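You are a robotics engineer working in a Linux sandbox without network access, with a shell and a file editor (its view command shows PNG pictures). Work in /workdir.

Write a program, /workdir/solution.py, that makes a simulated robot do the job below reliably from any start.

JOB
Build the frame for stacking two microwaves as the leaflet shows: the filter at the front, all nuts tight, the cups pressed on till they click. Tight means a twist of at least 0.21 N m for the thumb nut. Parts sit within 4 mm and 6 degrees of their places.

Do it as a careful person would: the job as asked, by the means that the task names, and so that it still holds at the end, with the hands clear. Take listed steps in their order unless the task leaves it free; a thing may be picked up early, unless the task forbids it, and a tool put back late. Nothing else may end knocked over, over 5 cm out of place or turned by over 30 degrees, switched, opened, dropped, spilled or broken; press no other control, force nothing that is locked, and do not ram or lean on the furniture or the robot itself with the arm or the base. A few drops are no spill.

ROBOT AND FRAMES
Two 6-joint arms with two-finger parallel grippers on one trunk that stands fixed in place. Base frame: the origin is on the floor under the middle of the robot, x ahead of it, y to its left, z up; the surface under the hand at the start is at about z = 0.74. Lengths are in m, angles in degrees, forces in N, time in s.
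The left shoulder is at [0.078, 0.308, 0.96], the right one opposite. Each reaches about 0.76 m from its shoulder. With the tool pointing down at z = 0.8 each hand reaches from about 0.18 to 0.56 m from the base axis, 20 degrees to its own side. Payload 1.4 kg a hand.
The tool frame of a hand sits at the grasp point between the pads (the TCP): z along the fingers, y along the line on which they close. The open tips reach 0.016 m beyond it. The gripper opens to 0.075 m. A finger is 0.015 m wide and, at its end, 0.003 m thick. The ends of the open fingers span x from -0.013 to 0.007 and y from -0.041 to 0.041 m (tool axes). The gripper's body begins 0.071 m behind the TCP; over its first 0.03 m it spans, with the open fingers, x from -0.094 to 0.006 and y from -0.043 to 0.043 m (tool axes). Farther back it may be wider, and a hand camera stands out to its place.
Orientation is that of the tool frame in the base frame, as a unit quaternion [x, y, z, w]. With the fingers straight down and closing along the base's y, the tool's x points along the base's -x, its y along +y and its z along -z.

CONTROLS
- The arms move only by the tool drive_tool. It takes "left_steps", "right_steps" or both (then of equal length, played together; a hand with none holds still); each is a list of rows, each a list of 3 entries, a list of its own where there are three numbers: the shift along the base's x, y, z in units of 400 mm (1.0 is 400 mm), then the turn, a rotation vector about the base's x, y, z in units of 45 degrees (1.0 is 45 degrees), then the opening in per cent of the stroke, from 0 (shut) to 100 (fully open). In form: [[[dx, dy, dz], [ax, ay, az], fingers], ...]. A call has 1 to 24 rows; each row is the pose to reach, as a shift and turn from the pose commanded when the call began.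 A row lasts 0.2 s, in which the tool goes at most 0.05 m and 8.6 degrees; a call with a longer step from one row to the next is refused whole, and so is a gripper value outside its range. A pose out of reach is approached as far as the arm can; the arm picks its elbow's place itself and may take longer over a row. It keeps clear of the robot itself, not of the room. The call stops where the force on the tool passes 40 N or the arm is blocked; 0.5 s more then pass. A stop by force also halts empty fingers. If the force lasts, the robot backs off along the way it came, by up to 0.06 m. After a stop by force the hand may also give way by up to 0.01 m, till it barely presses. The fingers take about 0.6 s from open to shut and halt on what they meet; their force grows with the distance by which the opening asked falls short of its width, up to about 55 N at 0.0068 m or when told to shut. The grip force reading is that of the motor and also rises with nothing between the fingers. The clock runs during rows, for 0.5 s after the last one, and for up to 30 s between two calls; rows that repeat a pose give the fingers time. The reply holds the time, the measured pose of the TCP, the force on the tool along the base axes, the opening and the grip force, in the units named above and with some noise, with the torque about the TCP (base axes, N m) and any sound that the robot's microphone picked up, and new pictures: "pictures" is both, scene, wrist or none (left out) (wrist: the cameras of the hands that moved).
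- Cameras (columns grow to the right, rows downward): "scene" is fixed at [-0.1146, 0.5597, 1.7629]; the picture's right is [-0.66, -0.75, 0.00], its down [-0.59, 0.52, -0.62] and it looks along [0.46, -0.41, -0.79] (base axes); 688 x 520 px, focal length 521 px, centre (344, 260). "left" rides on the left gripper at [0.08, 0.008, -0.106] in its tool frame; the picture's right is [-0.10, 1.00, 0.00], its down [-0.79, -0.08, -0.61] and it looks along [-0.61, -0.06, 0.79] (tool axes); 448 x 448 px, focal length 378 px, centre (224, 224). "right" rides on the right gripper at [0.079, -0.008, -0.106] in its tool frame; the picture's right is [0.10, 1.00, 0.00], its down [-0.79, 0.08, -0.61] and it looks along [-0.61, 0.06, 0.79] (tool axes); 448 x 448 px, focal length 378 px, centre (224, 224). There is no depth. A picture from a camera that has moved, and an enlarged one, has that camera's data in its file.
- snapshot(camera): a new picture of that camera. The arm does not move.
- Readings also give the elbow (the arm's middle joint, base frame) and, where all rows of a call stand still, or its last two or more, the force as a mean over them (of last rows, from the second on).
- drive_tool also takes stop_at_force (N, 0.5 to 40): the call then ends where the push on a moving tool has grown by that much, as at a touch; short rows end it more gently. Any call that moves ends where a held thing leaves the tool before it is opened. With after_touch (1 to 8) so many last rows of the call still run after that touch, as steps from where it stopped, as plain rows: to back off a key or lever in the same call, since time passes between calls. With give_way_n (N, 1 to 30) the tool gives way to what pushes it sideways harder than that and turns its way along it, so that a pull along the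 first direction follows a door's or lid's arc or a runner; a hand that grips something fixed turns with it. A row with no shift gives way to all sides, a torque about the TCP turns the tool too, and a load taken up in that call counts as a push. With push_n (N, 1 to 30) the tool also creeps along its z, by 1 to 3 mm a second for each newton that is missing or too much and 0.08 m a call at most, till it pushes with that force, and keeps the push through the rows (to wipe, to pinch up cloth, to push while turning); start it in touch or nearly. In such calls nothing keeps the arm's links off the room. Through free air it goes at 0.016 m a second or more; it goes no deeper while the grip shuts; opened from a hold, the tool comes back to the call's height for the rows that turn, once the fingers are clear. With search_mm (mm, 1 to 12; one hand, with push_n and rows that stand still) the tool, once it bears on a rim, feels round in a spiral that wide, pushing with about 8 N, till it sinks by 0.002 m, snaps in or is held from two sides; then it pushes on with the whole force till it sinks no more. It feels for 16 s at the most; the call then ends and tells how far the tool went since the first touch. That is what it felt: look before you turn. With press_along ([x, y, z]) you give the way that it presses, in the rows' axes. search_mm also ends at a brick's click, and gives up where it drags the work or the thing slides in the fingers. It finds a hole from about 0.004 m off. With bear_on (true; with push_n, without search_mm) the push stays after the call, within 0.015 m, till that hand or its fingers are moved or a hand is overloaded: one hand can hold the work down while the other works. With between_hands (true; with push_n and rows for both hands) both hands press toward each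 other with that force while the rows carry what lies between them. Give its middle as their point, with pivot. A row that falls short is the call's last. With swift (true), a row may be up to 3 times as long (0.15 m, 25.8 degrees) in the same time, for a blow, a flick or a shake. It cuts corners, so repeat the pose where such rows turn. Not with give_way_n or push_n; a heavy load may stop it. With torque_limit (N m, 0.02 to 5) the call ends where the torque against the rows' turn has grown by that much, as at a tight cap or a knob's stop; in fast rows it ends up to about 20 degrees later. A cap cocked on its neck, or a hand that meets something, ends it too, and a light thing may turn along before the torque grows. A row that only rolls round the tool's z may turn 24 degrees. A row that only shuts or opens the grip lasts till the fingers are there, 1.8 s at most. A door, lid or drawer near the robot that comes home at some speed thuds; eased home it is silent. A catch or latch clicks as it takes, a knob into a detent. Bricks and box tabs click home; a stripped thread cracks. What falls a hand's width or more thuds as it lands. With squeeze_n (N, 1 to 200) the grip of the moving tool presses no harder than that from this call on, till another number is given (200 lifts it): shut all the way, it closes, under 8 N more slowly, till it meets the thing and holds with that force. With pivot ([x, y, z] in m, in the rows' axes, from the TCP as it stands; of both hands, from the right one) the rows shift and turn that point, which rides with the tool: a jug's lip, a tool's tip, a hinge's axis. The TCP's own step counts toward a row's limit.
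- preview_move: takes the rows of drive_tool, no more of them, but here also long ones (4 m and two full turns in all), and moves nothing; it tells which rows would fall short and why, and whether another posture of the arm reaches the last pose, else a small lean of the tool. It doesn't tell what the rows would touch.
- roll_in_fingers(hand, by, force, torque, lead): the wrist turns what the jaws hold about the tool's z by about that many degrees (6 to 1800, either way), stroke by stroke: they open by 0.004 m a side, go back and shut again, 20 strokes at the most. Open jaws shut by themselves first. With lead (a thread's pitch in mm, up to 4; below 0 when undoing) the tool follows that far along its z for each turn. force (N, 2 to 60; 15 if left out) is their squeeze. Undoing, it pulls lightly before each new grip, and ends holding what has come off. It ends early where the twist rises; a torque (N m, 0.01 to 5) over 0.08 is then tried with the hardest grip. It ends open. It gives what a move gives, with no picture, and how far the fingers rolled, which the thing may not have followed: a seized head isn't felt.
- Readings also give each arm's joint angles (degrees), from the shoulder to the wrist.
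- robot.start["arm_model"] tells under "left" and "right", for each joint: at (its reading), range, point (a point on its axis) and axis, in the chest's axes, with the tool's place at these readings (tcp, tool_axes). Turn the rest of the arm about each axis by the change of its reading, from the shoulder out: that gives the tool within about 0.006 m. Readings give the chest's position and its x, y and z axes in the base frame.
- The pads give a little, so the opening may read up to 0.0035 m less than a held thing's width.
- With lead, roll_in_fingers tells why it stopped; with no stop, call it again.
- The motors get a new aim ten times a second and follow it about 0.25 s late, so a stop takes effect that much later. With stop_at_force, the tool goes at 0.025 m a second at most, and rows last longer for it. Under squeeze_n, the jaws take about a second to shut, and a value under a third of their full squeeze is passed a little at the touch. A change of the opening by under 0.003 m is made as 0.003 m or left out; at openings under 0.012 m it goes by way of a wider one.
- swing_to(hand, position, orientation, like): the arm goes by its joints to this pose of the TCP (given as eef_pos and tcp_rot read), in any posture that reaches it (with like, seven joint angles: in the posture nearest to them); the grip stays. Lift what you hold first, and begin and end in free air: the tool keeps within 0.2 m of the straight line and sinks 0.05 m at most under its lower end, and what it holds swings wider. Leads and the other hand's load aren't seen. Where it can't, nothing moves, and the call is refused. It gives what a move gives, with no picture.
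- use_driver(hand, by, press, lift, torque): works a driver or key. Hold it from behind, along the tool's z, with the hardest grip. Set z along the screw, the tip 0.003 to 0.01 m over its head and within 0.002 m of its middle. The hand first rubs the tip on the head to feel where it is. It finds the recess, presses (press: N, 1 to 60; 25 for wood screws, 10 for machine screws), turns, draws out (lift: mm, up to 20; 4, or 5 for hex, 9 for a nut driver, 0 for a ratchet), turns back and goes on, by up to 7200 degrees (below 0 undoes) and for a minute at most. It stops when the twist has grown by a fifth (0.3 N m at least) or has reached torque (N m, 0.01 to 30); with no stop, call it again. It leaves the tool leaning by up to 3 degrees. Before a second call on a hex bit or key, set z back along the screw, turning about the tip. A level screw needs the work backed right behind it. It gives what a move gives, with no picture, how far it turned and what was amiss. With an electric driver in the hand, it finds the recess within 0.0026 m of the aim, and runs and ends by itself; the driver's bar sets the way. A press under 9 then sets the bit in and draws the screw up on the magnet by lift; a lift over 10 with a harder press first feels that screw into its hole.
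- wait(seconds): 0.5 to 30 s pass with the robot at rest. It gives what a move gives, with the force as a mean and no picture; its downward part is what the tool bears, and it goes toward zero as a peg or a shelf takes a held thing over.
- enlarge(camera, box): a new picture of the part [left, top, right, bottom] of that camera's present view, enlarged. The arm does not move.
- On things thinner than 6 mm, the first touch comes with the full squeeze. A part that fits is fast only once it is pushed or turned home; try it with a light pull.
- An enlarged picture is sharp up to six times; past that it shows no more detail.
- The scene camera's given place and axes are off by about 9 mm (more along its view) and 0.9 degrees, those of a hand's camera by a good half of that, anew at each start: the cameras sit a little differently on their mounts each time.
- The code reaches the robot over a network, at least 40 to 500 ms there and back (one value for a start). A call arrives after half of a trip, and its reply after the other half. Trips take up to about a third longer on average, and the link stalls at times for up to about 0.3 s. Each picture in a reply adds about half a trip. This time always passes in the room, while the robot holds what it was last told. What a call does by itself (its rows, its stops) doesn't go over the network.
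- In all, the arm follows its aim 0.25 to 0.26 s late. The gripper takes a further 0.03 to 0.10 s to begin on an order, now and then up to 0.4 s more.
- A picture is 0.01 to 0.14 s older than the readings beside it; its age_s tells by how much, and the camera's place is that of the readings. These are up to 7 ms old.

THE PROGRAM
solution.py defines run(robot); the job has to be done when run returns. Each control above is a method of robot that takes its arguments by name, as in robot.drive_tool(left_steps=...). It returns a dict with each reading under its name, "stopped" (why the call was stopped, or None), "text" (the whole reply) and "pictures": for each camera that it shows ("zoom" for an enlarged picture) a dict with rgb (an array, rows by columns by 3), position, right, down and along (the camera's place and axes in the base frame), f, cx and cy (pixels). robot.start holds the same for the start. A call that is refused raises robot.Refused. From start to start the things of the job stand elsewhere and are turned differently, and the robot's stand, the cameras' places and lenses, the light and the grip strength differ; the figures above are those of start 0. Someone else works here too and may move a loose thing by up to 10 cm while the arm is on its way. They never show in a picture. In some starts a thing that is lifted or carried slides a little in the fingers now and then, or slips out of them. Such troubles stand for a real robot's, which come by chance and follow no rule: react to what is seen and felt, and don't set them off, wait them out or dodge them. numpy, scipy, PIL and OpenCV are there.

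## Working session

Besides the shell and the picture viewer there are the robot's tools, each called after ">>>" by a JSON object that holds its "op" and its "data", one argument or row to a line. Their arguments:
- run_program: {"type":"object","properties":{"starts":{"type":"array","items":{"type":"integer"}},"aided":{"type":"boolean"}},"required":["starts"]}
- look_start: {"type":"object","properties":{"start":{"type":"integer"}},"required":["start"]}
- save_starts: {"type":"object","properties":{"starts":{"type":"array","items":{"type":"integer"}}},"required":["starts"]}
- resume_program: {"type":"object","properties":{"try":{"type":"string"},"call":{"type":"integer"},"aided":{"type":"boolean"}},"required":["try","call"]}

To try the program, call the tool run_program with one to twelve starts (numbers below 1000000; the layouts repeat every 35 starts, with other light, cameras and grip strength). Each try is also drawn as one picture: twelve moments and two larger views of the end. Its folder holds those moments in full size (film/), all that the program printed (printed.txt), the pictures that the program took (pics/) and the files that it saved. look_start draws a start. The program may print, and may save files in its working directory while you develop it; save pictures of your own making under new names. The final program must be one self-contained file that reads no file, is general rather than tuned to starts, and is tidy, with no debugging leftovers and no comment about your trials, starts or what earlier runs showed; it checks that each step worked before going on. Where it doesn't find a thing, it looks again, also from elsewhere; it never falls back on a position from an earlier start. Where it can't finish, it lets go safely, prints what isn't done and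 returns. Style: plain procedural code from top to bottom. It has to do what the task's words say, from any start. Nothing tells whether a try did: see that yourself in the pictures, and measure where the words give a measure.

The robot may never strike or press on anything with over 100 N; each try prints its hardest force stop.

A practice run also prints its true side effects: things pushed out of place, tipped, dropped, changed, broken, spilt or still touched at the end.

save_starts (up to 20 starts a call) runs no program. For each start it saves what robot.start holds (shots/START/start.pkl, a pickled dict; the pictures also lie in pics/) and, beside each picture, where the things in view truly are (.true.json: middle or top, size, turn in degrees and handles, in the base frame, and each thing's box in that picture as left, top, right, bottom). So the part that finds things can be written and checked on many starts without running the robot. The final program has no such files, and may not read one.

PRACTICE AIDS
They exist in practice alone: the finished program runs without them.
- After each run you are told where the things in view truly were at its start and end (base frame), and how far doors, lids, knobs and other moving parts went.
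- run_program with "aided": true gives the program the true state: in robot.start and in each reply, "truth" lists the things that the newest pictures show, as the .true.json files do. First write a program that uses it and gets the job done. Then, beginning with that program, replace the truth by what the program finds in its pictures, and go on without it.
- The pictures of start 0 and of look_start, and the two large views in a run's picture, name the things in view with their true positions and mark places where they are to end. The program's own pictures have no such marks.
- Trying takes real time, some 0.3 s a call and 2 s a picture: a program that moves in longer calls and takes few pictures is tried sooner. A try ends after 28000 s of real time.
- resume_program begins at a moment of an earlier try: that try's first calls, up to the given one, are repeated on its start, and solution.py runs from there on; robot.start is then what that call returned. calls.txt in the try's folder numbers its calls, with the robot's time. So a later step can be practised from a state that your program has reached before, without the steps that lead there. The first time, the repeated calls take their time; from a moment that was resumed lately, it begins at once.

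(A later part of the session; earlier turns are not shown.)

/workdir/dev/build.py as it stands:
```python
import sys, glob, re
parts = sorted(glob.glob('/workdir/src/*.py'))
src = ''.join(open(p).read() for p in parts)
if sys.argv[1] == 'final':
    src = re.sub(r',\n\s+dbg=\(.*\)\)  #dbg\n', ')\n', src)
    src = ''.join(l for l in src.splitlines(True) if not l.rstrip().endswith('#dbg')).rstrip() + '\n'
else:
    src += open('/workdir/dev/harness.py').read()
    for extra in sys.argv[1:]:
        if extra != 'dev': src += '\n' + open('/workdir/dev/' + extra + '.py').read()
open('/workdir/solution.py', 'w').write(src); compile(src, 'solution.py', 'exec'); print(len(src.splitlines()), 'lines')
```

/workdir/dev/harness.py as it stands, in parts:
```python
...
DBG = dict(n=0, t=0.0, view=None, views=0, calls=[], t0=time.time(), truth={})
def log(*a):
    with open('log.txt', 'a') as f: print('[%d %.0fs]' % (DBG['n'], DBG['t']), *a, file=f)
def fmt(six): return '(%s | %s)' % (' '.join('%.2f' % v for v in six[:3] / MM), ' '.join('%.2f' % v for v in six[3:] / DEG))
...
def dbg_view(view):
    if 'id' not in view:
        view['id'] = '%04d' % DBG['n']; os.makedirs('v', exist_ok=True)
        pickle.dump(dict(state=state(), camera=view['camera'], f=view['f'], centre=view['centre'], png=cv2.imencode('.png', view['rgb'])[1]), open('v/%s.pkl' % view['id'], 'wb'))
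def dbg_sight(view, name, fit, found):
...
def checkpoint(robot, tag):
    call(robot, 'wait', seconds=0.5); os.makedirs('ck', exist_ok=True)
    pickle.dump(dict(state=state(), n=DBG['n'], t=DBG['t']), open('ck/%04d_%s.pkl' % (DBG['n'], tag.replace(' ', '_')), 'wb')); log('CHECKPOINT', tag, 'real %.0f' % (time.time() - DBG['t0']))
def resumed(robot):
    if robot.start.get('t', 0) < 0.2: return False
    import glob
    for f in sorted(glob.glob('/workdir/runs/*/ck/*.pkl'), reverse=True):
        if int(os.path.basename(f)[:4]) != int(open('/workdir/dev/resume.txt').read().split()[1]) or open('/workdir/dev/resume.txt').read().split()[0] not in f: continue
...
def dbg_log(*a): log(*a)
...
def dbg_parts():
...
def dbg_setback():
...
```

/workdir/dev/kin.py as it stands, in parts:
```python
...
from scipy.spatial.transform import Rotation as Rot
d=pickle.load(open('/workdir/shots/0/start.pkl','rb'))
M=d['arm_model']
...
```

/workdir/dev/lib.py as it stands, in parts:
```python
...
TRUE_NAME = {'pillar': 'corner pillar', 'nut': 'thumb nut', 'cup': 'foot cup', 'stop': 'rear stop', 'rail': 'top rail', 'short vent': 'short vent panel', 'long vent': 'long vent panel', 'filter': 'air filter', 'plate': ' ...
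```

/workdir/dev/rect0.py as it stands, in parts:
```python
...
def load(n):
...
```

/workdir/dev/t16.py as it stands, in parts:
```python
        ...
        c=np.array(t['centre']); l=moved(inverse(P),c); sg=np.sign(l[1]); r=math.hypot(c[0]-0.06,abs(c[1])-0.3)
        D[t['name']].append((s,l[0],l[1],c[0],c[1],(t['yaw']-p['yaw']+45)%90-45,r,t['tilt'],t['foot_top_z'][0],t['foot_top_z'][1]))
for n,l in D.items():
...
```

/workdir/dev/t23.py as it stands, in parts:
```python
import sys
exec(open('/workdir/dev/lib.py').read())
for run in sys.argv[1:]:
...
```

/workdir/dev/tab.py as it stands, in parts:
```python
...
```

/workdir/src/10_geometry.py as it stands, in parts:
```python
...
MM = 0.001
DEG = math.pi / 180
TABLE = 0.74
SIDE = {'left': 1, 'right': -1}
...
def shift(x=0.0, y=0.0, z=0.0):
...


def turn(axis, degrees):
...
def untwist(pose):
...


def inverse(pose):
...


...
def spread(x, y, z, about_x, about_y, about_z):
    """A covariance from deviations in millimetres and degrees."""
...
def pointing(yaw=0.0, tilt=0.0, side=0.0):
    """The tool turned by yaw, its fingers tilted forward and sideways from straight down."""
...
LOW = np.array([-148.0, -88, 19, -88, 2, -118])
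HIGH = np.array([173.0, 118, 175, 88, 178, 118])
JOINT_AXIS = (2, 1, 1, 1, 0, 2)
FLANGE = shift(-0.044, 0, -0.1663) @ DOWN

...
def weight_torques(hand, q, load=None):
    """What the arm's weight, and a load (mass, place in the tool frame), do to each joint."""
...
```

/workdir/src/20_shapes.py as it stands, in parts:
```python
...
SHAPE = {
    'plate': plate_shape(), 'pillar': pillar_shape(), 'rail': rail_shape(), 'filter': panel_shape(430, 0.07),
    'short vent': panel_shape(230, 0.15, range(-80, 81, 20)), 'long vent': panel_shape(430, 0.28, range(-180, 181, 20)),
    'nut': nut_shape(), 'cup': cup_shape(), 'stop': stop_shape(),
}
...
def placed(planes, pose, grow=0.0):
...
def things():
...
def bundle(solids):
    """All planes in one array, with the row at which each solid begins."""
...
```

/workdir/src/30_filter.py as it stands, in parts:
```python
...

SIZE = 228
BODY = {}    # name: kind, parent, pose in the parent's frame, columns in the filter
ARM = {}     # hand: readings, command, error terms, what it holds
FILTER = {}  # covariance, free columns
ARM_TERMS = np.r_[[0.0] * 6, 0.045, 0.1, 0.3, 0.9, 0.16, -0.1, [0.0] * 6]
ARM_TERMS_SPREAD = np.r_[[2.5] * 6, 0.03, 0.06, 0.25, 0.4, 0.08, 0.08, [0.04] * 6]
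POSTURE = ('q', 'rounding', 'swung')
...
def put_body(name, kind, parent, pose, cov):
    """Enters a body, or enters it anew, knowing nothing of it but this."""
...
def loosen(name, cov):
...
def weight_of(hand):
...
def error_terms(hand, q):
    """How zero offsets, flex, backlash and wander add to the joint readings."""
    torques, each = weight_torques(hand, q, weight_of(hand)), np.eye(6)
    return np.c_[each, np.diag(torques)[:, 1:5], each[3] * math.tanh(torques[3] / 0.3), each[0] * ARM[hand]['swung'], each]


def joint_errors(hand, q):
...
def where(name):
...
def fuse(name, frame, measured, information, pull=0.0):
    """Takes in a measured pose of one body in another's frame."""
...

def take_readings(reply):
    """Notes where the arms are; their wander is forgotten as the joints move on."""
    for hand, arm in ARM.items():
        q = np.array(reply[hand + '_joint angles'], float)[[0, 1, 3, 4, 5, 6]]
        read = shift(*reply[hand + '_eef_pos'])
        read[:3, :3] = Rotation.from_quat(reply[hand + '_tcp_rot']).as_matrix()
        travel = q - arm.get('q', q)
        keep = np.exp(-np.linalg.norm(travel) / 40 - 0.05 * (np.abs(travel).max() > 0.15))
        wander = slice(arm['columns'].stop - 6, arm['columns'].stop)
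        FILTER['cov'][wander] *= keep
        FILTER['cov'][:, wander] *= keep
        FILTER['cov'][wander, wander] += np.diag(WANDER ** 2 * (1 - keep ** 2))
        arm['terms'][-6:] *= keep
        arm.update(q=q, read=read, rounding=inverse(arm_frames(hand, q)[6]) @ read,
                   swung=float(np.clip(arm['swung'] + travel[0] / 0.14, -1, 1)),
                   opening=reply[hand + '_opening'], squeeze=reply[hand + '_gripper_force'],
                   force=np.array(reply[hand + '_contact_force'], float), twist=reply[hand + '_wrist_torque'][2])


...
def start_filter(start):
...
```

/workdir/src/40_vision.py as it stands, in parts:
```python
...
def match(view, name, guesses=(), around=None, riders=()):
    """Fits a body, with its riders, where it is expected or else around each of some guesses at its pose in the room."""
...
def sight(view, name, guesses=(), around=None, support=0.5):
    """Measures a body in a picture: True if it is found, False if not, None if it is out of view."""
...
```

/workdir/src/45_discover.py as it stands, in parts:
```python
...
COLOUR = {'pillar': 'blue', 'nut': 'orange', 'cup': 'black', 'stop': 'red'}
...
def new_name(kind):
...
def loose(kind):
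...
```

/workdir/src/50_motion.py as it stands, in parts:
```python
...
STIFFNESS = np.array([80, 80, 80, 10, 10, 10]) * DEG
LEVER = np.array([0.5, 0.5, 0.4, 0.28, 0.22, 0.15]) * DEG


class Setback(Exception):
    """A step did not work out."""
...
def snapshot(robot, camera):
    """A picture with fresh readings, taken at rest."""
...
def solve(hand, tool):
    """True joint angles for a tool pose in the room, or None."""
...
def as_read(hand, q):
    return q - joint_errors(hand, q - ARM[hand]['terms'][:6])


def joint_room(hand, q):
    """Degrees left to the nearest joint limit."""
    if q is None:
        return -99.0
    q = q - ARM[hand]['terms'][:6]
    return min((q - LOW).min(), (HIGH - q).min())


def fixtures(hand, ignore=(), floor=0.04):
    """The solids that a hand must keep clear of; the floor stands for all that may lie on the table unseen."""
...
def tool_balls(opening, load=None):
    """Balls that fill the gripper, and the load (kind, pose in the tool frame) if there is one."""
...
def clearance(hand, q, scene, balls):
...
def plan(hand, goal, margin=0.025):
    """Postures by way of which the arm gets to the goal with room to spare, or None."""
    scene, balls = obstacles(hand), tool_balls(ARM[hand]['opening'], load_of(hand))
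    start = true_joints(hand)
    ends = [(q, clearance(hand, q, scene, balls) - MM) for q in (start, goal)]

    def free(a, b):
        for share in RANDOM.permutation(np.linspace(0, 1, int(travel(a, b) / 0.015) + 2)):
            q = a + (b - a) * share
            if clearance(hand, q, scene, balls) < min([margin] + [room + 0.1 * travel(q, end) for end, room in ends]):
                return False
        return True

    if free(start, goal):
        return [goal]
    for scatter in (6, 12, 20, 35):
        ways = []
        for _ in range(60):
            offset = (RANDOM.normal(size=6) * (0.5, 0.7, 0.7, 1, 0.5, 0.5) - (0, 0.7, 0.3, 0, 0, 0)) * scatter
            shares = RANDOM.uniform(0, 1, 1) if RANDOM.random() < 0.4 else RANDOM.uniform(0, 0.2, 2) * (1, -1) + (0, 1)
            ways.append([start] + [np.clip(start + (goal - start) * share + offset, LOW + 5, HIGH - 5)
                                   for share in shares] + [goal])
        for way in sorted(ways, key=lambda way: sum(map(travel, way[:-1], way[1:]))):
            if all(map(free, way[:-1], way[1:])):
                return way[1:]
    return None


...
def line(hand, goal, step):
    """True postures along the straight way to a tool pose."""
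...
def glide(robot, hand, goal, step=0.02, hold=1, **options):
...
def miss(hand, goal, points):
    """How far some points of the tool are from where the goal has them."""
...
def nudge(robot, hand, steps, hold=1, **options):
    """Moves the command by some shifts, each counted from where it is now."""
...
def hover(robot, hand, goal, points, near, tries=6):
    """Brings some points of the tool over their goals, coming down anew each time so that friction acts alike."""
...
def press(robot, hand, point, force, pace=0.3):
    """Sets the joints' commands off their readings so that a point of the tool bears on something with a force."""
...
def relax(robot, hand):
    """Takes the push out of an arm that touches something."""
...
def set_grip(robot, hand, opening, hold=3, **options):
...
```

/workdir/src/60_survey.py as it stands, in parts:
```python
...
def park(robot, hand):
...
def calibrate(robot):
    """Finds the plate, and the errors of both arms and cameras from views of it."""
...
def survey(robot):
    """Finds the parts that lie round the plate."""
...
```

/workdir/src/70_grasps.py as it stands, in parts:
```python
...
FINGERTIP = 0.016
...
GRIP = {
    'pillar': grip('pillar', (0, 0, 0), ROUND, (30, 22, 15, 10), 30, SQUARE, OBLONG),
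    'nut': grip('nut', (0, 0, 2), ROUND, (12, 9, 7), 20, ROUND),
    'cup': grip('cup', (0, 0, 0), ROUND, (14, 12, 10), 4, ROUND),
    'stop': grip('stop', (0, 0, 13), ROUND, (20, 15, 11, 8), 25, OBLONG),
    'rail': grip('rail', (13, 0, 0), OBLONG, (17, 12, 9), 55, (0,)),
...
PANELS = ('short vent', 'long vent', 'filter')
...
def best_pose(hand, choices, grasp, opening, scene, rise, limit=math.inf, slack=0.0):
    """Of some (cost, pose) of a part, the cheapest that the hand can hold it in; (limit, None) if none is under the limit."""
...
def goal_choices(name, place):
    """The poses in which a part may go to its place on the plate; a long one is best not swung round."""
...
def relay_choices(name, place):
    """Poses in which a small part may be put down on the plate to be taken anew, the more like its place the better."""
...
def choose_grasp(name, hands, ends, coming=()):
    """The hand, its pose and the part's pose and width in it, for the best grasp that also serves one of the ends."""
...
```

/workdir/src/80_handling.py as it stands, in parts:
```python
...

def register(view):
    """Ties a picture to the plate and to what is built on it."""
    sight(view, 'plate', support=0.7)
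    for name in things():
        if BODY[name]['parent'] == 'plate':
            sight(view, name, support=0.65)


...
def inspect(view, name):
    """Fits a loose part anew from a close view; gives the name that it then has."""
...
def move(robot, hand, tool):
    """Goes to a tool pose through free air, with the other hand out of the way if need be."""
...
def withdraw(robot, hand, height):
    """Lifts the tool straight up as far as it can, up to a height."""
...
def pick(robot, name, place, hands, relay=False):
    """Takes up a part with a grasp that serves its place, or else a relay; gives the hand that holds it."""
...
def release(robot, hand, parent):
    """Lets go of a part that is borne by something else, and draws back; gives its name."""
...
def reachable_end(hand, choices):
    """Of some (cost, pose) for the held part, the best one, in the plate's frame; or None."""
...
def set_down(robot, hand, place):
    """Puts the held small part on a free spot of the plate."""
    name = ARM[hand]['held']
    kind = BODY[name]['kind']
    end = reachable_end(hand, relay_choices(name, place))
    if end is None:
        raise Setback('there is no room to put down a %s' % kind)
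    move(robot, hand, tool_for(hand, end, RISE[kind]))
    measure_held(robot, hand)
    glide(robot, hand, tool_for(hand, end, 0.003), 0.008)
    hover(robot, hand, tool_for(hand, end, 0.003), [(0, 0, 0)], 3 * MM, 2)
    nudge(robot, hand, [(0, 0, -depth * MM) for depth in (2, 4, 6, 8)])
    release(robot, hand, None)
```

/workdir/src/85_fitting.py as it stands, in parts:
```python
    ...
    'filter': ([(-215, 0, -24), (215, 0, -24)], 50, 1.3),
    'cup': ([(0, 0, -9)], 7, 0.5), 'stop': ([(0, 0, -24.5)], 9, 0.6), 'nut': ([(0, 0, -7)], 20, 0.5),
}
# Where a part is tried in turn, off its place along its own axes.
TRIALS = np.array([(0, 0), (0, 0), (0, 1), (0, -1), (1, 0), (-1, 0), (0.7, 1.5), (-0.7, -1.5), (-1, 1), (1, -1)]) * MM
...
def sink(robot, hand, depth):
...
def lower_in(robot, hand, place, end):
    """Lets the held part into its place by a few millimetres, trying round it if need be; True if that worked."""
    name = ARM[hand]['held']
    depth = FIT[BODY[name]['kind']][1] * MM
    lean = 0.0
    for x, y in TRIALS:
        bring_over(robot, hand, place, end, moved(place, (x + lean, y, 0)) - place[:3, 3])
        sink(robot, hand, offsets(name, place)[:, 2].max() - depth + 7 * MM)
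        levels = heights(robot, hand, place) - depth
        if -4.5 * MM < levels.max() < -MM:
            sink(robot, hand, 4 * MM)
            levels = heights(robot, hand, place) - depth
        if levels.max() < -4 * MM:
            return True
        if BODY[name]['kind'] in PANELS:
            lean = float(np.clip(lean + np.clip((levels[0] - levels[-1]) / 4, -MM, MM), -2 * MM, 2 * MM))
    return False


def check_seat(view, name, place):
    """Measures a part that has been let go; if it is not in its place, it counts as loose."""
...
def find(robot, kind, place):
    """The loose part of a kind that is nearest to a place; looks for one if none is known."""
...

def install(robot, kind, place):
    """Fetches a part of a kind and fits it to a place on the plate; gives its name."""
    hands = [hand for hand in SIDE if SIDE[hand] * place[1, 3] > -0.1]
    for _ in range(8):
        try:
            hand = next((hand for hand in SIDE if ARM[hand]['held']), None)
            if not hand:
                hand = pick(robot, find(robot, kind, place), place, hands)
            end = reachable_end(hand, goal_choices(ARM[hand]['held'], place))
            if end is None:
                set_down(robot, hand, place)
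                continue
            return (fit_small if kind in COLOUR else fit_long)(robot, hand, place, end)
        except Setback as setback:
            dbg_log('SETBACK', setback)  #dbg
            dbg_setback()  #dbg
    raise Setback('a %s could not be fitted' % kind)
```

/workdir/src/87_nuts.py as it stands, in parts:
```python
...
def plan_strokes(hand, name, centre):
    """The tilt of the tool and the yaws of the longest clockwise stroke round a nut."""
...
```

>>> {"op": "resume_program", "data": {
  "try": "031_start0",
  "call": 866,
  "aided": true
}}

```text
start 0: the program ran to its end; ended at 1500 s after 56 calls; force stops 0; side effects: stack cup1 is still touched; picture: runs/033_start0/film.png
truly, at the start (base frame, m): stacking plate middle [0.495, 0.01, 0.781], turned -89.0 degrees; air filter middle [0.263, 0.022, 0.772], turned -94.0 degrees; short vent panel middle [0.488, 0.4, 0.772], turned 0.0 degrees; top rail middle [0.497, 0.325, 0.768], turned -90.0 degrees; rear stop middle [0.444, 0.512, 0.772], turned -13.0 degrees; corner pillar middle [0.485, 0.642, 0.765], turned 26.0 degrees; corner pillar middle [0.642, 0.497, 0.765], turned -77.0 degrees; long vent panel middle [0.706, -0.015, 0.772], turned -93.0 degrees; short vent panel middle [0.506, -0.382, 0.772], turned -2.0 degrees; top rail middle [0.518, -0.307, 0.768], turned -92.0 degrees; rear stop middle [0.259, -0.616, 0.764], turned -58.0 degrees; corner pillar middle [0.284, -0.382, 0.765], turned 95.0 degrees; corner pillar middle [0.461, -0.655, 0.765], turned 165.0 degrees; thumb nut middle [0.318, 0.565, 0.755], turned -48.0 degrees; foot cup middle [0.502, 0.556, 0.757], turned -90.0 degrees; thumb nut middle [0.394, 0.549, 0.755], turned 10.0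 degrees
truly, at the end (base frame, m): stacking plate middle [0.495, 0.01, 0.781], turned -89.0 degrees; air filter middle [0.365, 0.007, 0.768], turned -89.0 degrees; top rail middle [0.503, 0.24, 0.802], turned -88.0 degrees; rear stop middle [0.444, 0.512, 0.772], turned -13.0 degrees; corner pillar middle [0.359, 0.237, 0.769], turned 1.0 degrees; corner pillar middle [0.62, 0.244, 0.769], turned -88.0 degrees; long vent panel middle [0.626, 0.014, 0.768], turned -89.0 degrees; short vent panel middle [0.502, -0.22, 0.768], turned 1.0 degrees; top rail middle [0.513, -0.219, 0.802], turned -89.0 degrees; rear stop middle [0.259, -0.616, 0.764], turned -58.0 degrees; corner pillar middle [0.631, -0.216, 0.769], turned -178.0 degrees; corner pillar middle [0.371, -0.223, 0.769], turned -180.0 degrees; thumb nut middle [0.318, 0.565, 0.755], turned -48.0 degrees; foot cup middle [0.698, 0.246, 0.846], turned -123.0 degrees; thumb nut middle [0.359, 0.237, 0.811], turned -23.0 degrees; foot cup middle [0.31, 0.235, 0.813], turned -93.0 degrees
```

```bash
cd /workdir && cat runs/033*/log.txt | sed 's/  */ /g' | cut -c1-160
```

```text
[866 1439s] RESUMED /workdir/runs/031_start0/ck/0866_cupover.pkl 1439.4 1439.4
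[868 1440s] start [ 4.3 66.8 35.2 45.6 85.2 -6.3] true-model [ 7.4 -1.5 0.1] F [ 2.1 0.3 -0.1] lag [-1.8 0.6 -7.9]
[871 1447s] t0 x-120 z35 [ 5.7 30.3 88.2 29.8 85.9 -5.1] true-model [10.6 -0.6 0.5] F [ 2.7 -0.1 -0.4] lag [-1.2 0.8 -6.2]
[874 1450s] t0 x-120 z15 [ 5.4 31.5 91. 25.8 86.2 -5.2] true-model [10.3 -1.3 1.4] F [0.4 0.2 1. ] lag [ 0.4 -1.3 4.9]
[877 1454s] t0 x-60 z35 [ 4.5 44.3 64.4 39.3 85.5 -6.1] true-model [ 9.8 -1.4 1.6] F [-4.6 0.6 -0.3] lag [-1.4 0. 3.3]
[880 1457s] t0 x-60 z15 [ 4.7 44.9 67.9 35.1 85.6 -6. ] true-model [10.1 -1.6 1.2] F [0.3 0.4 0.7] lag [0.5 1.7 8.6]
[883 1460s] t0 x-30 z35 [ 4.3 53.9 46.9 46.6 85.1 -6.2] true-model [ 9.1 -1.8 1.3] F [-4.8 0.2 -0.8] lag [ 0.7 -0.3 4.9]
[886 1463s] t0 x-30 z15 [ 4.6 54.3 52.7 41.9 85.7 -5.9] true-model [ 9.1 -1.6 1.1] F [-2.4 0.8 -0.2] lag [-2.5 1.1 -1. ]
[889 1466s] t0 x-15 z35 [ 4.2 59. 42.2 46.4 85.2 -6.5] true-model [ 8.8 -1.5 1.2] F [-4.8 1.1 -1. ] lag [-1.7 -0.1 3.1]
[892 1468s] t0 x-15 z15 [ 4.1 60. 45.9 42.3 85.5 -6.2] true-model [ 8.6 -1.5 1.4] F [1.3 0.4 0.7] lag [-0.2 0.1 2.8]
[895 1471s] t0 x-5 z35 [ 4.3 65.9 28.7 52.9 85.1 -6.5] true-model [ 5. -0.8 -0.3] F [-6.3 0.6 -1.1] lag [0.5 1.8 3.7]
[898 1474s] t0 x-5 z15 [ 4.4 65.1 35.8 47.2 85.6 -6.3] true-model [ 6.7 -1.2 -0.1] F [ 7.8 -0.1 0.3] lag [-1.4 0.9 -8.7]
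[901 1479s] t15 x-60 z35 [ 5.5 32.8 90.9 9.9 87.2 -6. ] true-model [10.5 -0.7 -0.3] F [ 3.5 -0.3 0. ] lag [-1.3 1.2 -7.5]
[904 1481s] t15 x-60 z15 [ 5.1 34.2 92.7 6.5 86.8 -6.4] true-model [10.7 -1.6 1.1] F [ 0.6 -0.6 1. ] lag [ 0.8 -0.1 6.9]
[907 1485s] t15 x-10 z35 [ 4.4 44.9 74.5 13.4 86.5 -6.8] true-model [10.2 -2. 1.3] F [-1.5 0.2 -0.7] lag [-0.6 -0.7 3.2]
[910 1488s] t15 x-10 z15 [ 4.7 46.3 76.6 10.2 86.7 -6.4] true-model [10.3 -1.7 1.8] F [1. 0.5 0.2] lag [1.3 1.3 7.8]
[913 1491s] t15 x10 z35 [ 4.4 49.9 65.4 17.4 86.3 -6.7] true-model [10.2 -2.4 1. ] F [-5. -0.2 -0.6] lag [-0.3 -0.3 3.6]
[916 1494s] t15 x10 z15 [ 4.6 51. 68.3 13.5 86.5 -6.9] true-model [ 9.6 -1.1 1.3] F [0.3 1.1 0.7] lag [ 0.7 -0.1 7.4]
[919 1497s] t15 x25 z35 [ 4.3 54.1 57.4 21.1 86.4 -7.1] true-model [ 9.9 -1.7 1. ] F [-2.9 0.1 0. ] lag [ 0.1 -1.5 4.7]
[922 1500s] t15 x25 z15 [ 4.1 54.8 61.1 16.7 86.2 -6.8] true-model [10. -1.9 2. ] F [-0.6 -0.7 0.8] lag [ 0.9 -0.7 8.8]
```

```bash
cd /workdir && python3 - <<'EOF'
def sub(p, *pairs):
    p='src/'+p; s=open(p).read()
    for a,b in zip(pairs[::2],pairs[1::2]):
        assert s.count(a)==1,(p,a,s.count(a)); s=s.replace(a,b)
    open(p,'w').write(s)
sub('10_geometry.py','''HIGH = np.array([173.0, 118, 175, 88, 178, 118])
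''','''HIGH = np.array([173.0, 118, 175, 88, 178, 118])
USABLE_LOW = LOW + (0, 0, 16, 0, 0, 0)  # the elbow does not really straighten as far as it reads
''')
sub('30_filter.py','SIZE = 228','SIZE = 248',
'ARM_TERMS = np.r_[[0.0] * 6, 0.045, 0.1, 0.3, 0.9, 0.16, -0.1, [0.0] * 6]','ARM_TERMS = np.r_[[0.0] * 6, 0.045, 0.1, 0.3, 0.9, 0.16, -0.1, 0.56, [0.0] * 6]',
'0.4, 0.08, 0.08, [0.04] * 6]','0.4, 0.08, 0.08, 0.15, [0.04] * 6]',
'''    """How zero offsets, flex, backlash and wander add to the joint readings."""
    torques, each = weight_torques(hand, q, weight_of(hand)), np.eye(6)
    return np.c_[each, np.diag(torques)[:, 1:5], each[3] * math.tanh(torques[3] / 0.3), each[0] * ARM[hand]['swung'], each]
''','''    """How zero offsets, flex, backlash, the shortfall of a stretched arm and wander add to the joint readings."""
    torques, each = weight_torques(hand, q, weight_of(hand)), np.eye(6)
    backlash = np.c_[each[3] * math.tanh(torques[3] / 0.3), each[0] * ARM[hand]['swung']]
    shortfall = np.array([0, -0.488, 1, -0.512, 0, 0]) / math.tan(np.clip(q[2] - 13.8, 17, 90) * DEG) ** 2
    return np.c_[each, np.diag(torques)[:, 1:5], backlash, shortfall, each]
''')
sub('50_motion.py','''    return q - joint_errors(hand, q - ARM[hand]['terms'][:6])
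''','''    read = q
    for _ in range(4):
        read = q - joint_errors(hand, read)
    return read
''','min((q - LOW).min(), (HIGH - q).min())','min((q - USABLE_LOW).min(), (HIGH - q).min())',
'share + offset, LOW + 5, HIGH - 5)','share + offset, USABLE_LOW + 5, HIGH - 5)',
'''        take_readings(reply)
    dbg_call''','''        take_readings(reply)
    SOUNDS.extend(line for line in reply['text'].splitlines() if line.startswith('heard'))
    dbg_call''',
'''LEVER = np.array([0.5, 0.5, 0.4, 0.28, 0.22, 0.15]) * DEG
''','''LEVER = np.array([0.5, 0.5, 0.4, 0.28, 0.22, 0.15]) * DEG
SOUNDS = []
''')
sub('80_handling.py','''def register(view):
    """Ties a picture to the plate and to what is built on it."""
    sight(view, 'plate', support=0.7)
    for name in things():
        if BODY[name]['parent'] == 'plate':
            sight(view, name, support=0.65)
''','''def built():
    return [name for name in things() if BODY[name]['parent'] == 'plate']


def follow_plate(view):
    """Notices when the plate, with all that is on it, is not quite where it is expected."""
    best = match(view, 'plate', riders=built())
    for push in (spread(3, 3, 0.5, 0.05, 0.05, 0.5), spread(15, 15, 0.5, 0.05, 0.05, 3)):
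        if not best or best['support'] > 0.72:
            return
        loosen('plate', push)
        fit = match(view, 'plate', riders=built())
        dbg_log('FOLLOW %.2f' % best['support'], fit and '%.2f n %d' % (fit['support'], fit['count']), fit and fmt(untwist(inverse(inverse(where(view['camera'])) @ where('plate')) @ fit['pose'])))  #dbg
        if fit and fit['support'] > max(0.72, best['support'] + 0.15) and fit['count'] > 80:
            blur = np.linalg.inv(np.eye(6) + fit['information'] @ spread(0.7, 0.7, 0.7, 0.15, 0.15, 0.15))
            return fuse('plate', view['camera'], fit['pose'], blur @ fit['information'], blur @ fit['pull'])
        loosen('plate', -push)


def register(view):
    """Ties a picture to the plate and to what is built on it."""
    follow_plate(view)
    sight(view, 'plate', support=0.7)
    for name in built():
        sight(view, name, support=0.65)
''')
sub('85_fitting.py',"""    'cup': ([(0, 0, -9)], 7, 0.5), 'stop': ([(0, 0, -24.5)], 9, 0.6), 'nut': ([(0, 0, -7)], 20, 0.5),
""","""    'nut': ([(0, 0, -7)], 12.5, 0.6), 'cup': ([(0, 0, -9)], 6, 0.7), 'stop': ([(0, 0, -24.5)], 9, 0.6),
""","""    lean = 0.0
    for x, y in TRIALS:""","""    lean, enough = 0.0, min(4 * MM, depth / 2)
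    for x, y in TRIALS:""",
"""        if -4.5 * MM < levels.max() < -MM:
""","""        if -enough - MM / 2 < levels.max() < -MM:
""","if levels.max() < -4 * MM:","if levels.max() < -enough:")
s=open('src/85_fitting.py').read(); i=s.index('def install('); open('src/85_fitting.py','w').write(s[:i])
open('src/88_cups.py','w').write('''# ---------------------------------------------------------------- pressing a cup on

SHUT_TIP = np.array([-MM, 0, FINGERTIP])


def pressing_pose(hand, name, point):
    """The tool pose in which the shut fingertips bear best on a point from above."""
    choices = [(0.0, shift(*point) @ pointing(yaw, tilt)) for yaw in range(-90, 91, 15) for tilt in range(-20, 56, 5)]
    pose = best_pose(hand, choices, shift(*-SHUT_TIP), 0.0, bundle(fixtures(hand, [name], 0.0)), 0.035)[1]
    if pose is None:
        raise Setback('a %s is out of reach' % BODY[name]['kind'])
    return pose @ shift(*-SHUT_TIP)


def press_on(robot, hand, name, place):
    """Presses a cup that stands on its peg, with the fingertips in its hollow, harder and harder till it clicks."""
    hollow = place @ shift(z=2.5 * MM)
    tool = pressing_pose(hand, name, (where('plate') @ hollow)[:3, 3])
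    set_grip(robot, hand, 0, 0, squeeze_n=30)
    move(robot, hand, shift(z=0.035) @ tool)
    register(snapshot(robot, hand))
    tool = pressing_pose(hand, name, (where('plate') @ hollow)[:3, 3])
    glide(robot, hand, shift(z=0.012) @ tool, 0.006)
    hover(robot, hand, shift(z=0.01) @ tool, [SHUT_TIP], 2 * MM, 3)
    sink(robot, hand, miss(hand, tool, SHUT_TIP)[2] + 4 * MM)
    SOUNDS.clear()
    for force in (4, 9, 14, 18, 21, 24, 27, 30, 33):
        reply = press(robot, hand, SHUT_TIP, np.array([0, 0, -force]))
        dbg_log('press', force, (miss(hand, tool, SHUT_TIP) / MM).round(1), ARM[hand]['force'])  #dbg
        if SOUNDS or reply['stopped'] or np.abs(miss(hand, tool, SHUT_TIP)).max() > 9 * MM:
            break
    relax(robot, hand)
    withdraw(robot, hand, 0.05)
    if not any(word in sound for sound in SOUNDS for word in ('snap', 'click')):
        raise Setback('a cup does not click')


''')
open('src/90_job.py','w').write('''# ---------------------------------------------------------------- the job

def corners(x, z):
    return [shift(s * x, y, z) for y in (0.23, -0.23) for s in (1, -1)]


def sides(x, z):
    return [shift(x, y, z) for y in (0.23, -0.23)]


# The leaflet's steps, with the places in the plate's frame; its x axis points away from the front.
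STEPS = [(kind, place) for kind, places in (
    ('pillar', corners(0.13, 0.028)),
    ('long vent', [shift(0.13, 0, 0.027) @ turn(2, 90)]),
    ('short vent', sides(0, 0.027)),
    ('filter', [shift(-0.13, 0, 0.027) @ turn(2, 90)]),
    ('rail', sides(0, 0.058)),
    ('nut', corners(0.13, 0.07075)),
    ('cup', corners(0.18, 0.0725)),
    ('stop', sides(0.21675, 0.0785)),
) for place in places]
# How far over its place a part rests before it is made fast, and what makes it fast.
FASTENING = {'nut': (7.3 * MM, tighten), 'cup': (MM, press_on)}


def hands_for(place):
    return [hand for hand in SIDE if SIDE[hand] * place[1, 3] > -0.1]


def holder():
    return next((hand for hand in SIDE if ARM[hand]['held']), None)


def put_on(robot, kind, place):
    """Fetches a part of a kind and brings it to rest at a place on the plate; gives its name."""
    for _ in range(4):
        hand = holder() or pick(robot, find(robot, kind, place), place, hands_for(place))
        end = reachable_end(hand, goal_choices(ARM[hand]['held'], place))
        if end is not None:
            return (fit_small if kind in COLOUR else fit_long)(robot, hand, place, end)
        set_down(robot, hand, place)
    raise Setback('a %s cannot be taken so that it fits' % kind)


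def install(robot, kind, place):
    """Does one step of the leaflet, beginning anew after a setback; gives the part's name."""
    proud, fasten = FASTENING.get(kind, (0.0, None))
    name, trouble = None, None
    for _ in range(8):
        try:
            name = name or put_on(robot, kind, place @ shift(z=proud))
            if fasten:
                hand = hands_for(place)[0]
                fasten(robot, hand, name, place)
                loosen(name, spread(0.3, 0.3, 1, 1, 1, 0))
                check_seat(snapshot(robot, hand), name, place)
            return name
        except Setback as setback:
            trouble = setback
            dbg_log('SETBACK', setback)  #dbg
            dbg_setback()  #dbg
            if name not in built():
                name = None
    raise trouble


def bring_stops_near(robot):
    """Moves a stop onto the plate if the finished frame would leave no way to take and fit it."""
    frame = [placed(planes, where('plate') @ place) for kind, place in STEPS if kind != 'stop'
             for planes in SHAPE[kind]['solids']]
    for place in [place for kind, place in STEPS if kind == 'stop']:
        for _ in range(5):
            try:
                if not holder():
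                    name = find(robot, 'stop', place)
                    if choose_grasp(name, hands_for(place), goal_choices(name, place), frame):
                        break
                    pick(robot, name, place, SIDE, relay=True)
                set_down(robot, holder(), place)
            except Setback as setback:
                dbg_log('SETBACK', setback)  #dbg
                continue


''')
open('dev/e20.py','w').write('''JOB = dict(step=-2)
def run(robot):
    if not resumed(robot): start_filter(robot.start)
    DBG['max_setbacks'] = 12
    try:
        if JOB['step'] == -2:
            calibrate(robot); survey(robot); dbg_parts(); JOB['step'] = -1; checkpoint(robot, 'surveyed')
        if JOB['step'] == -1:
            bring_stops_near(robot); JOB['step'] = 0; checkpoint(robot, 'near')
        while JOB['step'] < len(STEPS):
            kind, place = STEPS[JOB['step']]
            install(robot, kind, place); JOB['step'] += 1; checkpoint(robot, '%d %s' % (JOB['step'], kind))
        for hand in SIDE: park(robot, hand)
        log('ALL DONE')
    except Exception:
        log('FAILED', traceback.format_exc())
''')
sub('80_handling.py','''    nudge(robot, hand, [(0, 0, -depth * MM) for depth in (2, 4, 6, 8)])
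    release(robot, hand, None)
''','''    nudge(robot, hand, [(0, 0, -depth * MM) for depth in (2, 4, 6, 8)])
    name = release(robot, hand, None)
    inspect(snapshot(robot, hand), name)
''')
EOF
python3 dev/build.py e20 && grep -n "SIZE" src/*.py | head; python3 -c "print((248-38)/6)"
```

```text
2226 lines
src/30_filter.py:3:SIZE = 248
src/30_filter.py:58:        return np.eye(4), np.zeros((6, SIZE))
src/30_filter.py:112:        normal, gradient, back = np.zeros((SIZE, SIZE)), np.zeros(SIZE), np.zeros(SIZE)
src/30_filter.py:125:        blend = np.linalg.inv(np.eye(SIZE) + cov @ normal)
src/30_filter.py:140:    step = np.eye(SIZE)
src/30_filter.py:176:    FILTER.update(cov=np.zeros((SIZE, SIZE)), free=[slice(i - 6, i) for i in range(SIZE, 2 * count, -6)])
35.0
```

```bash
cd /workdir && cat > dev/t18.py <<'EOF'
import sys
exec(open('/workdir/dev/lib.py').read())
def dbg_log(*a): OUT.append(a[3] + ('@%s' % a[4][1][6:] if a[4] else ''))
K={v:k for k,v in TRUE_NAME.items()}
S0=pickle.load(open('/workdir/shots/0/start.pkl','rb'))
for s in map(int,sys.argv[1:]):
    start_filter(S0); T=start_truth(s); t0=time.time()
    for t in T:
        k=K[t['name']]; yaw=t['yaw']
        if k=='plate': put_body('plate',k,None,shift(*t['centre'][:2],TABLE)@turn(2,(yaw+45)%90-45),spread(*[1]*6)); continue
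        P=shift(*t['centre'])
        if k in('rail','short vent'): P=P@turn(2,(yaw+45)%90-45)@(shift(-0.0137,0,-0.0035) if k=='rail' else np.eye(4))
        elif k in PANELS: P=P@turn(2,(yaw+45)%90+45)
        elif k=='stop' and t['tilt']>45: P=P@turn(2,yaw)@(turn(1,90) if t['foot_top_z'][1]-t['foot_top_z'][0]<0.025 else turn(0,90))
        else: P=P@turn(2,yaw)
        put_body(new_name(k),k,None,P,spread(*[1]*6))
    line_=[]
    for k,pl in STEPS:
        G=where('plate')@pl; L=[n for n in loose(k) if k in ('long vent','filter') or where(n)[1,3]*pl[1,3]>0]; OUT=[]
        if L:
            n=min(L,key=lambda n:np.linalg.norm((where(n)-G)[:3,3]*(1,2,0)))
            choose_grasp(n,hands_for(pl),goal_choices(n,pl)) or k in COLOUR and choose_grasp(n,SIDE,relay_choices(n,pl))
        else: n=new_name(k)
        put_body(n,k,'plate',pl,spread(*[1]*6))
        try:
            if k=='nut' and pl[0,3]>0: OUT.append('s%d' % len(plan_strokes(hands_for(pl)[0],n,G[:3,3])[1]))
            if k=='cup' and pl[0,3]>0: OUT.append('p%.0f' % (math.acos(-pressing_pose(hands_for(pl)[0],n,G[:3,3])[2,2])/DEG))
        except Setback: OUT.append('XX')
        if OUT and (k in ('long vent','stop') or 'inf' in OUT or 'XX' in OUT or OUT[-1][0] in 'sp' or float(OUT[0].split('@')[0])>4): line_.append(k[:2]+':'+'/'.join(OUT))
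    print(s,'%.3f'%where('plate')[0,3],' '.join(line_),flush=True)
EOF
(python3 dev/t18.py 0 1 2 3 4 5 6 7 8 9 > /tmp/a.txt & python3 dev/t18.py 10 11 12 13 14 15 16 17 18 19 > /tmp/b.txt; wait); cat /tmp/a.txt /tmp/b.txt | cut -c1-220
```

```text
0 0.495 lo:19.7@62 nu:1.9@30/s17 nu:s17 cu:2.4@38/XX cu:XX st:3.3@45 st:4.0@53
1 0.438 lo:12.1@45 nu:0.8@0/s23 nu:s21 cu:1.4@23/XX cu:XX st:inf/inf st:2.5@38
2 0.449 lo:11.0@62 nu:1.4@23/s21 nu:s21 cu:1.8@30/XX cu:XX st:inf/3.6@45 st:6.3@45
3 0.450 pi:8.5@53 lo:10.0@31 nu:1.4@23/s21 nu:s19 cu:1.8@30/XX cu:XX st:9.4@45 st:inf/6.7@0
4 0.425 pi:8.6@45 lo:11.9@39 nu:0.9@0/s23 nu:s23 cu:1.4@23/XX cu:XX st:2.0@38 st:10.1@53
5 0.450 lo:11.0@39 nu:1.3@15/s21 nu:s19 cu:1.8@30/XX cu:XX st:inf/inf st:2.9@45
6 0.412 lo:8.3@36 fi:6.4@21 nu:0.9@0/s23 nu:s23 cu:1.3@23/XX cu:XX st:1.5@30
7 0.394 lo:8.4@38 fi:5.9@18 nu:0.7@0/s23 nu:s23 cu:0.9@15/p0 cu:XX st:1.3@23 st:7.4@38
8 0.477 lo:16.4@47 nu:1.4@23/s19 nu:s17 cu:2.4@38/XX cu:XX st:6.7@60 st:3.3@45
9 0.450 pi:7.0@53 lo:14.1@54 nu:1.4@23/s19 nu:s23 cu:2.0@30/XX cu:XX st:3.0@45 st:2.1@38
10 0.450 lo:13.4@64 nu:1.1@8/s21 nu:s21 cu:1.8@30/XX cu:XX st:2.0@38 st:2.9@45
11 0.435 lo:9.3@42 nu:1.1@8/s21 nu:s23 cu:1.8@30/XX cu:XX st:10.3@53 st:4.0@53
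12 0.490 pi:4.2@53 lo:17.6@49 nu:1.7@23/s19 nu:s15 cu:2.4@38/XX cu:XX st:3.0@45 st:4.3@53
13 0.441 lo:10.8@56 nu:0.9@0/s23 nu:s21 cu:1.8@30/XX cu:XX st:6.9@45 st:2.2@38
14 0.430 lo:7.4@26 nu:1.0@0/s23 nu:s21 cu:1.8@30/XX cu:XX st:10.2@53 st:2.4@38
15 0.429 pi:5.1@15 lo:8.2@32 nu:1.4@23/s21 nu:s23 cu:1.9@30/XX cu:XX st:2.8@38 st:inf/9.4@21
16 0.374 lo:7.0@60 fi:7.9@24 nu:0.7@0/s23 nu:s23 cu:0.9@15/p0 cu:p0 st:1.0@23
17 0.434 pi:8.3@53 lo:9.7@35 nu:1.2@15/s23 nu:s21 cu:1.8@30/XX cu:XX st:2.1@38 st:2.7@38
18 0.399 lo:7.4@35 nu:0.7@0/s23 nu:s23 cu:1.3@23/p15 cu:p15 st:5.7@30 st:1.6@30
19 0.449 lo:13.7@46 nu:1.4@23/s21 nu:s21 cu:1.8@30/XX cu:XX st:inf/8.4@23 st:2.3@38
```

```bash
cd /workdir && python3 - <<'EOF'
import re
p='src/88_cups.py'; s=open(p).read()
s=s.replace('''    pose = best_pose(hand, choices, shift(*-SHUT_TIP), 0.0, bundle(fixtures(hand, [name], 0.0)), 0.035)[1]
''','''    pose = best_pose(hand, choices, shift(*-SHUT_TIP, ) @ shift(z=-5 * MM), 0.0, bundle(fixtures(hand, [name], 0.0)), 0.03)[1]
'''.replace('*-SHUT_TIP, ','*-SHUT_TIP'))
open(p,'w').write(s)
s=open('dev/t18.py').read()
s=s[:s.index('    line_=[]')]+'''    for n in loose('stop'):
        if where(n)[0,3]<.7: continue
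        hand='left'; pose=where(n); scene=bundle(fixtures(hand,[n],0.0)); print(s,pose[:3,3])
        for cost,width,g in GRIP['stop']['grasps']:
            tool=pose@g; q=solve(hand,tool)
            if q is not None and joint_room(hand,q)>0 and cost<3.2 and tool[2,2]<-.2 and cost%1<.15:
                print(' %.1f w%d steep %.0f'%(cost,width/MM,math.acos(-tool[2,2])/DEG),q.round(),'room %.0f %.0f'%(joint_room(hand,q),joint_room(hand,solve(hand,shift(z=.06)@tool))),'clear %.0f'%(clearance(hand,q,scene,tool_balls(width+.014))/MM))
'''
open('dev/t24.py','w').write(s)
EOF
python3 dev/t24.py 1 5
```

```text
1 [0.77  0.434 0.764]
 0.0 w35 steep 68 [-13.  82.  44. -12.  81.  -4.] room 9 11 clear -15
 0.1 w35 steep 68 [-13.  80.  48. -14.  81.  -4.] room 13 14 clear -13
 0.0 w35 steep 75 [-13.  81.  52. -27.  81.  -3.] room 17 21 clear -33
 0.1 w35 steep 75 [-13.  80.  56. -29.  81.  -3.] room 21 24 clear -32
 3.0 w37 steep 68 [ -9.  82.  44. -12.  98.   3.] room 9 11 clear -14
 3.1 w37 steep 68 [ -9.  80.  48. -14.  98.   3.] room 13 14 clear -13
 3.0 w37 steep 75 [ -9.  81.  53. -28.  99.   2.] room 18 21 clear -33
 3.1 w37 steep 75 [ -9.  79.  56. -29.  99.   2.] room 21 24 clear -32
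 3.1 w37 steep 68 [-16.  85.  36.  -5.  64. -12.] room 1 3 clear -13
 3.0 w37 steep 75 [-16.  85.  43. -20.  63.  -8.] room 8 12 clear -33
 3.1 w37 steep 75 [-17.  84.  46. -22.  62.  -8.] room 11 15 clear -32
5 [0.711 0.353 0.764]
 3.0 w37 steep 68 [-16.  83.  37.  15.  34. -38.] room 2 1 clear -14
 3.1 w37 steep 68 [-16.  82.  39.  15.  34. -39.] room 4 3 clear -13
 3.0 w37 steep 75 [-17.  81.  47.  -5.  29. -29.] room 12 14 clear -33
 3.1 w37 steep 75 [-17.  80.  48.  -5.  29. -30.] room 13 16 clear -32
 0.0 w35 steep 53 [-11.  76.  42.  20.  56. -31.] room 7 2 clear -4
 0.1 w35 steep 53 [-12.  75.  44.  19.  56. -31.] room 9 5 clear -1
 0.0 w35 steep 60 [-13.  72.  55.   3.  52. -27.] room 20 19 clear -21
 0.1 w35 steep 60 [-13.  71.  57.   3.  52. -27.] room 22 21 clear -20
 0.0 w35 steep 68 [-14.  71.  64. -13.  48. -22.] room 29 30 clear -15
 0.1 w35 steep 68 [-14.  70.  66. -13.  48. -23.] room 31 31 clear -13
 0.0 w35 steep 75 [-15.  73.  69. -29.  45. -16.] room 34 36 clear -33
 0.1 w35 steep 75 [-15.  72.  71. -29.  44. -16.] room 36 38 clear -32
 3.0 w37 steep 45 [ -8.  75.  41.  23.  72. -19.] room 6 -1 clear 15
 3.1 w37 steep 45 [ -8.  73.  43.  22.  72. -19.] room 8 2 clear 19
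 3.0 w37 steep 53 [ -9.  69.  58.   5.  69. -17.] room 23 20 clear -4
 3.1 w37 steep 53 [ -9.  67.  60.   4.  69. -17.] room 25 22 clear -1
 3.0 w37 steep 60 [-10.  67.  69. -11.  66. -15.] room 34 33 clear -21
 3.1 w37 steep 60 [-10.  65.  71. -12.  66. -15.] room 36 35 clear -22
 3.0 w37 steep 68 [-11.  67.  76. -26.  64. -12.] room 41 42 clear -14
 3.1 w37 steep 68 [-11.  66.  78. -27.  64. -12.] room 43 43 clear -13
 3.0 w37 steep 75 [-11.  69.  80. -41.  62.  -8.] room 45 48 clear -33
 3.1 w37 steep 75 [-11.  68.  82. -41.  62.  -9.] room 47 49 clear -32
 3.0 w21 steep 53 [  3.  73.  47.  18. 124.  31.] room 12 7 clear 20
 3.1 w21 steep 53 [  3.  72.  49.  18. 124.  31.] room 14 9 clear 23
 3.0 w21 steep 60 [  4.  69.  61.   1. 129.  27.] room 26 24 clear 9
 3.1 w21 steep 60 [  4.  68.  62.   1. 129.  28.] room 27 25 clear 11
 3.0 w21 steep 68 [  5.  69.  68. -15. 133.  22.] room 33 34 clear -13
 3.1 w21 steep 68 [  5.  68.  70. -15. 133.  23.] room 35 35 clear -11
 3.0 w21 steep 75 [  6.  70.  73. -31. 136.  16.] room 38 40 clear -30
 3.1 w21 steep 75 [  6.  70.  75. -31. 136.  16.] room 40 42 clear -29
 0.0 w13 steep 68 [  7.  80.  42.  13. 146.  39.] room 7 6 clear -10
 0.1 w13 steep 68 [  8.  79.  43.  13. 147.  39.] room 8 7 clear -9
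 0.0 w13 steep 75 [  8.  79.  51.  -6. 151.  30.] room 16 18 clear -31
 0.1 w13 steep 75 [  9.  78.  52.  -6. 152.  30.] room 17 19 clear -29
```

```bash
cd /workdir && sed -i "s/pickle.dump(dict(state=state(), camera=view\['camera'\],/pickle.dump(dict(state=state(), truth=DBG['truth'], camera=view['camera'],/" dev/harness.py && python3 dev/t18.py 0 12 && python3 dev/build.py e20 && df -h /workdir | tail -1 && du -sh runs
```

```text
0 0.495 lo:19.7@62 nu:1.9@30/s17 nu:s17 cu:2.4@38/p35 cu:p40 st:3.3@45 st:4.0@53
12 0.490 pi:4.2@53 lo:17.6@49 nu:1.7@23/s19 nu:s15 cu:2.4@38/p35 cu:p40 st:3.0@45 st:4.3@53
2226 lines
/dev/vda        252G  2.5G   79G   4% /
954M	runs
```

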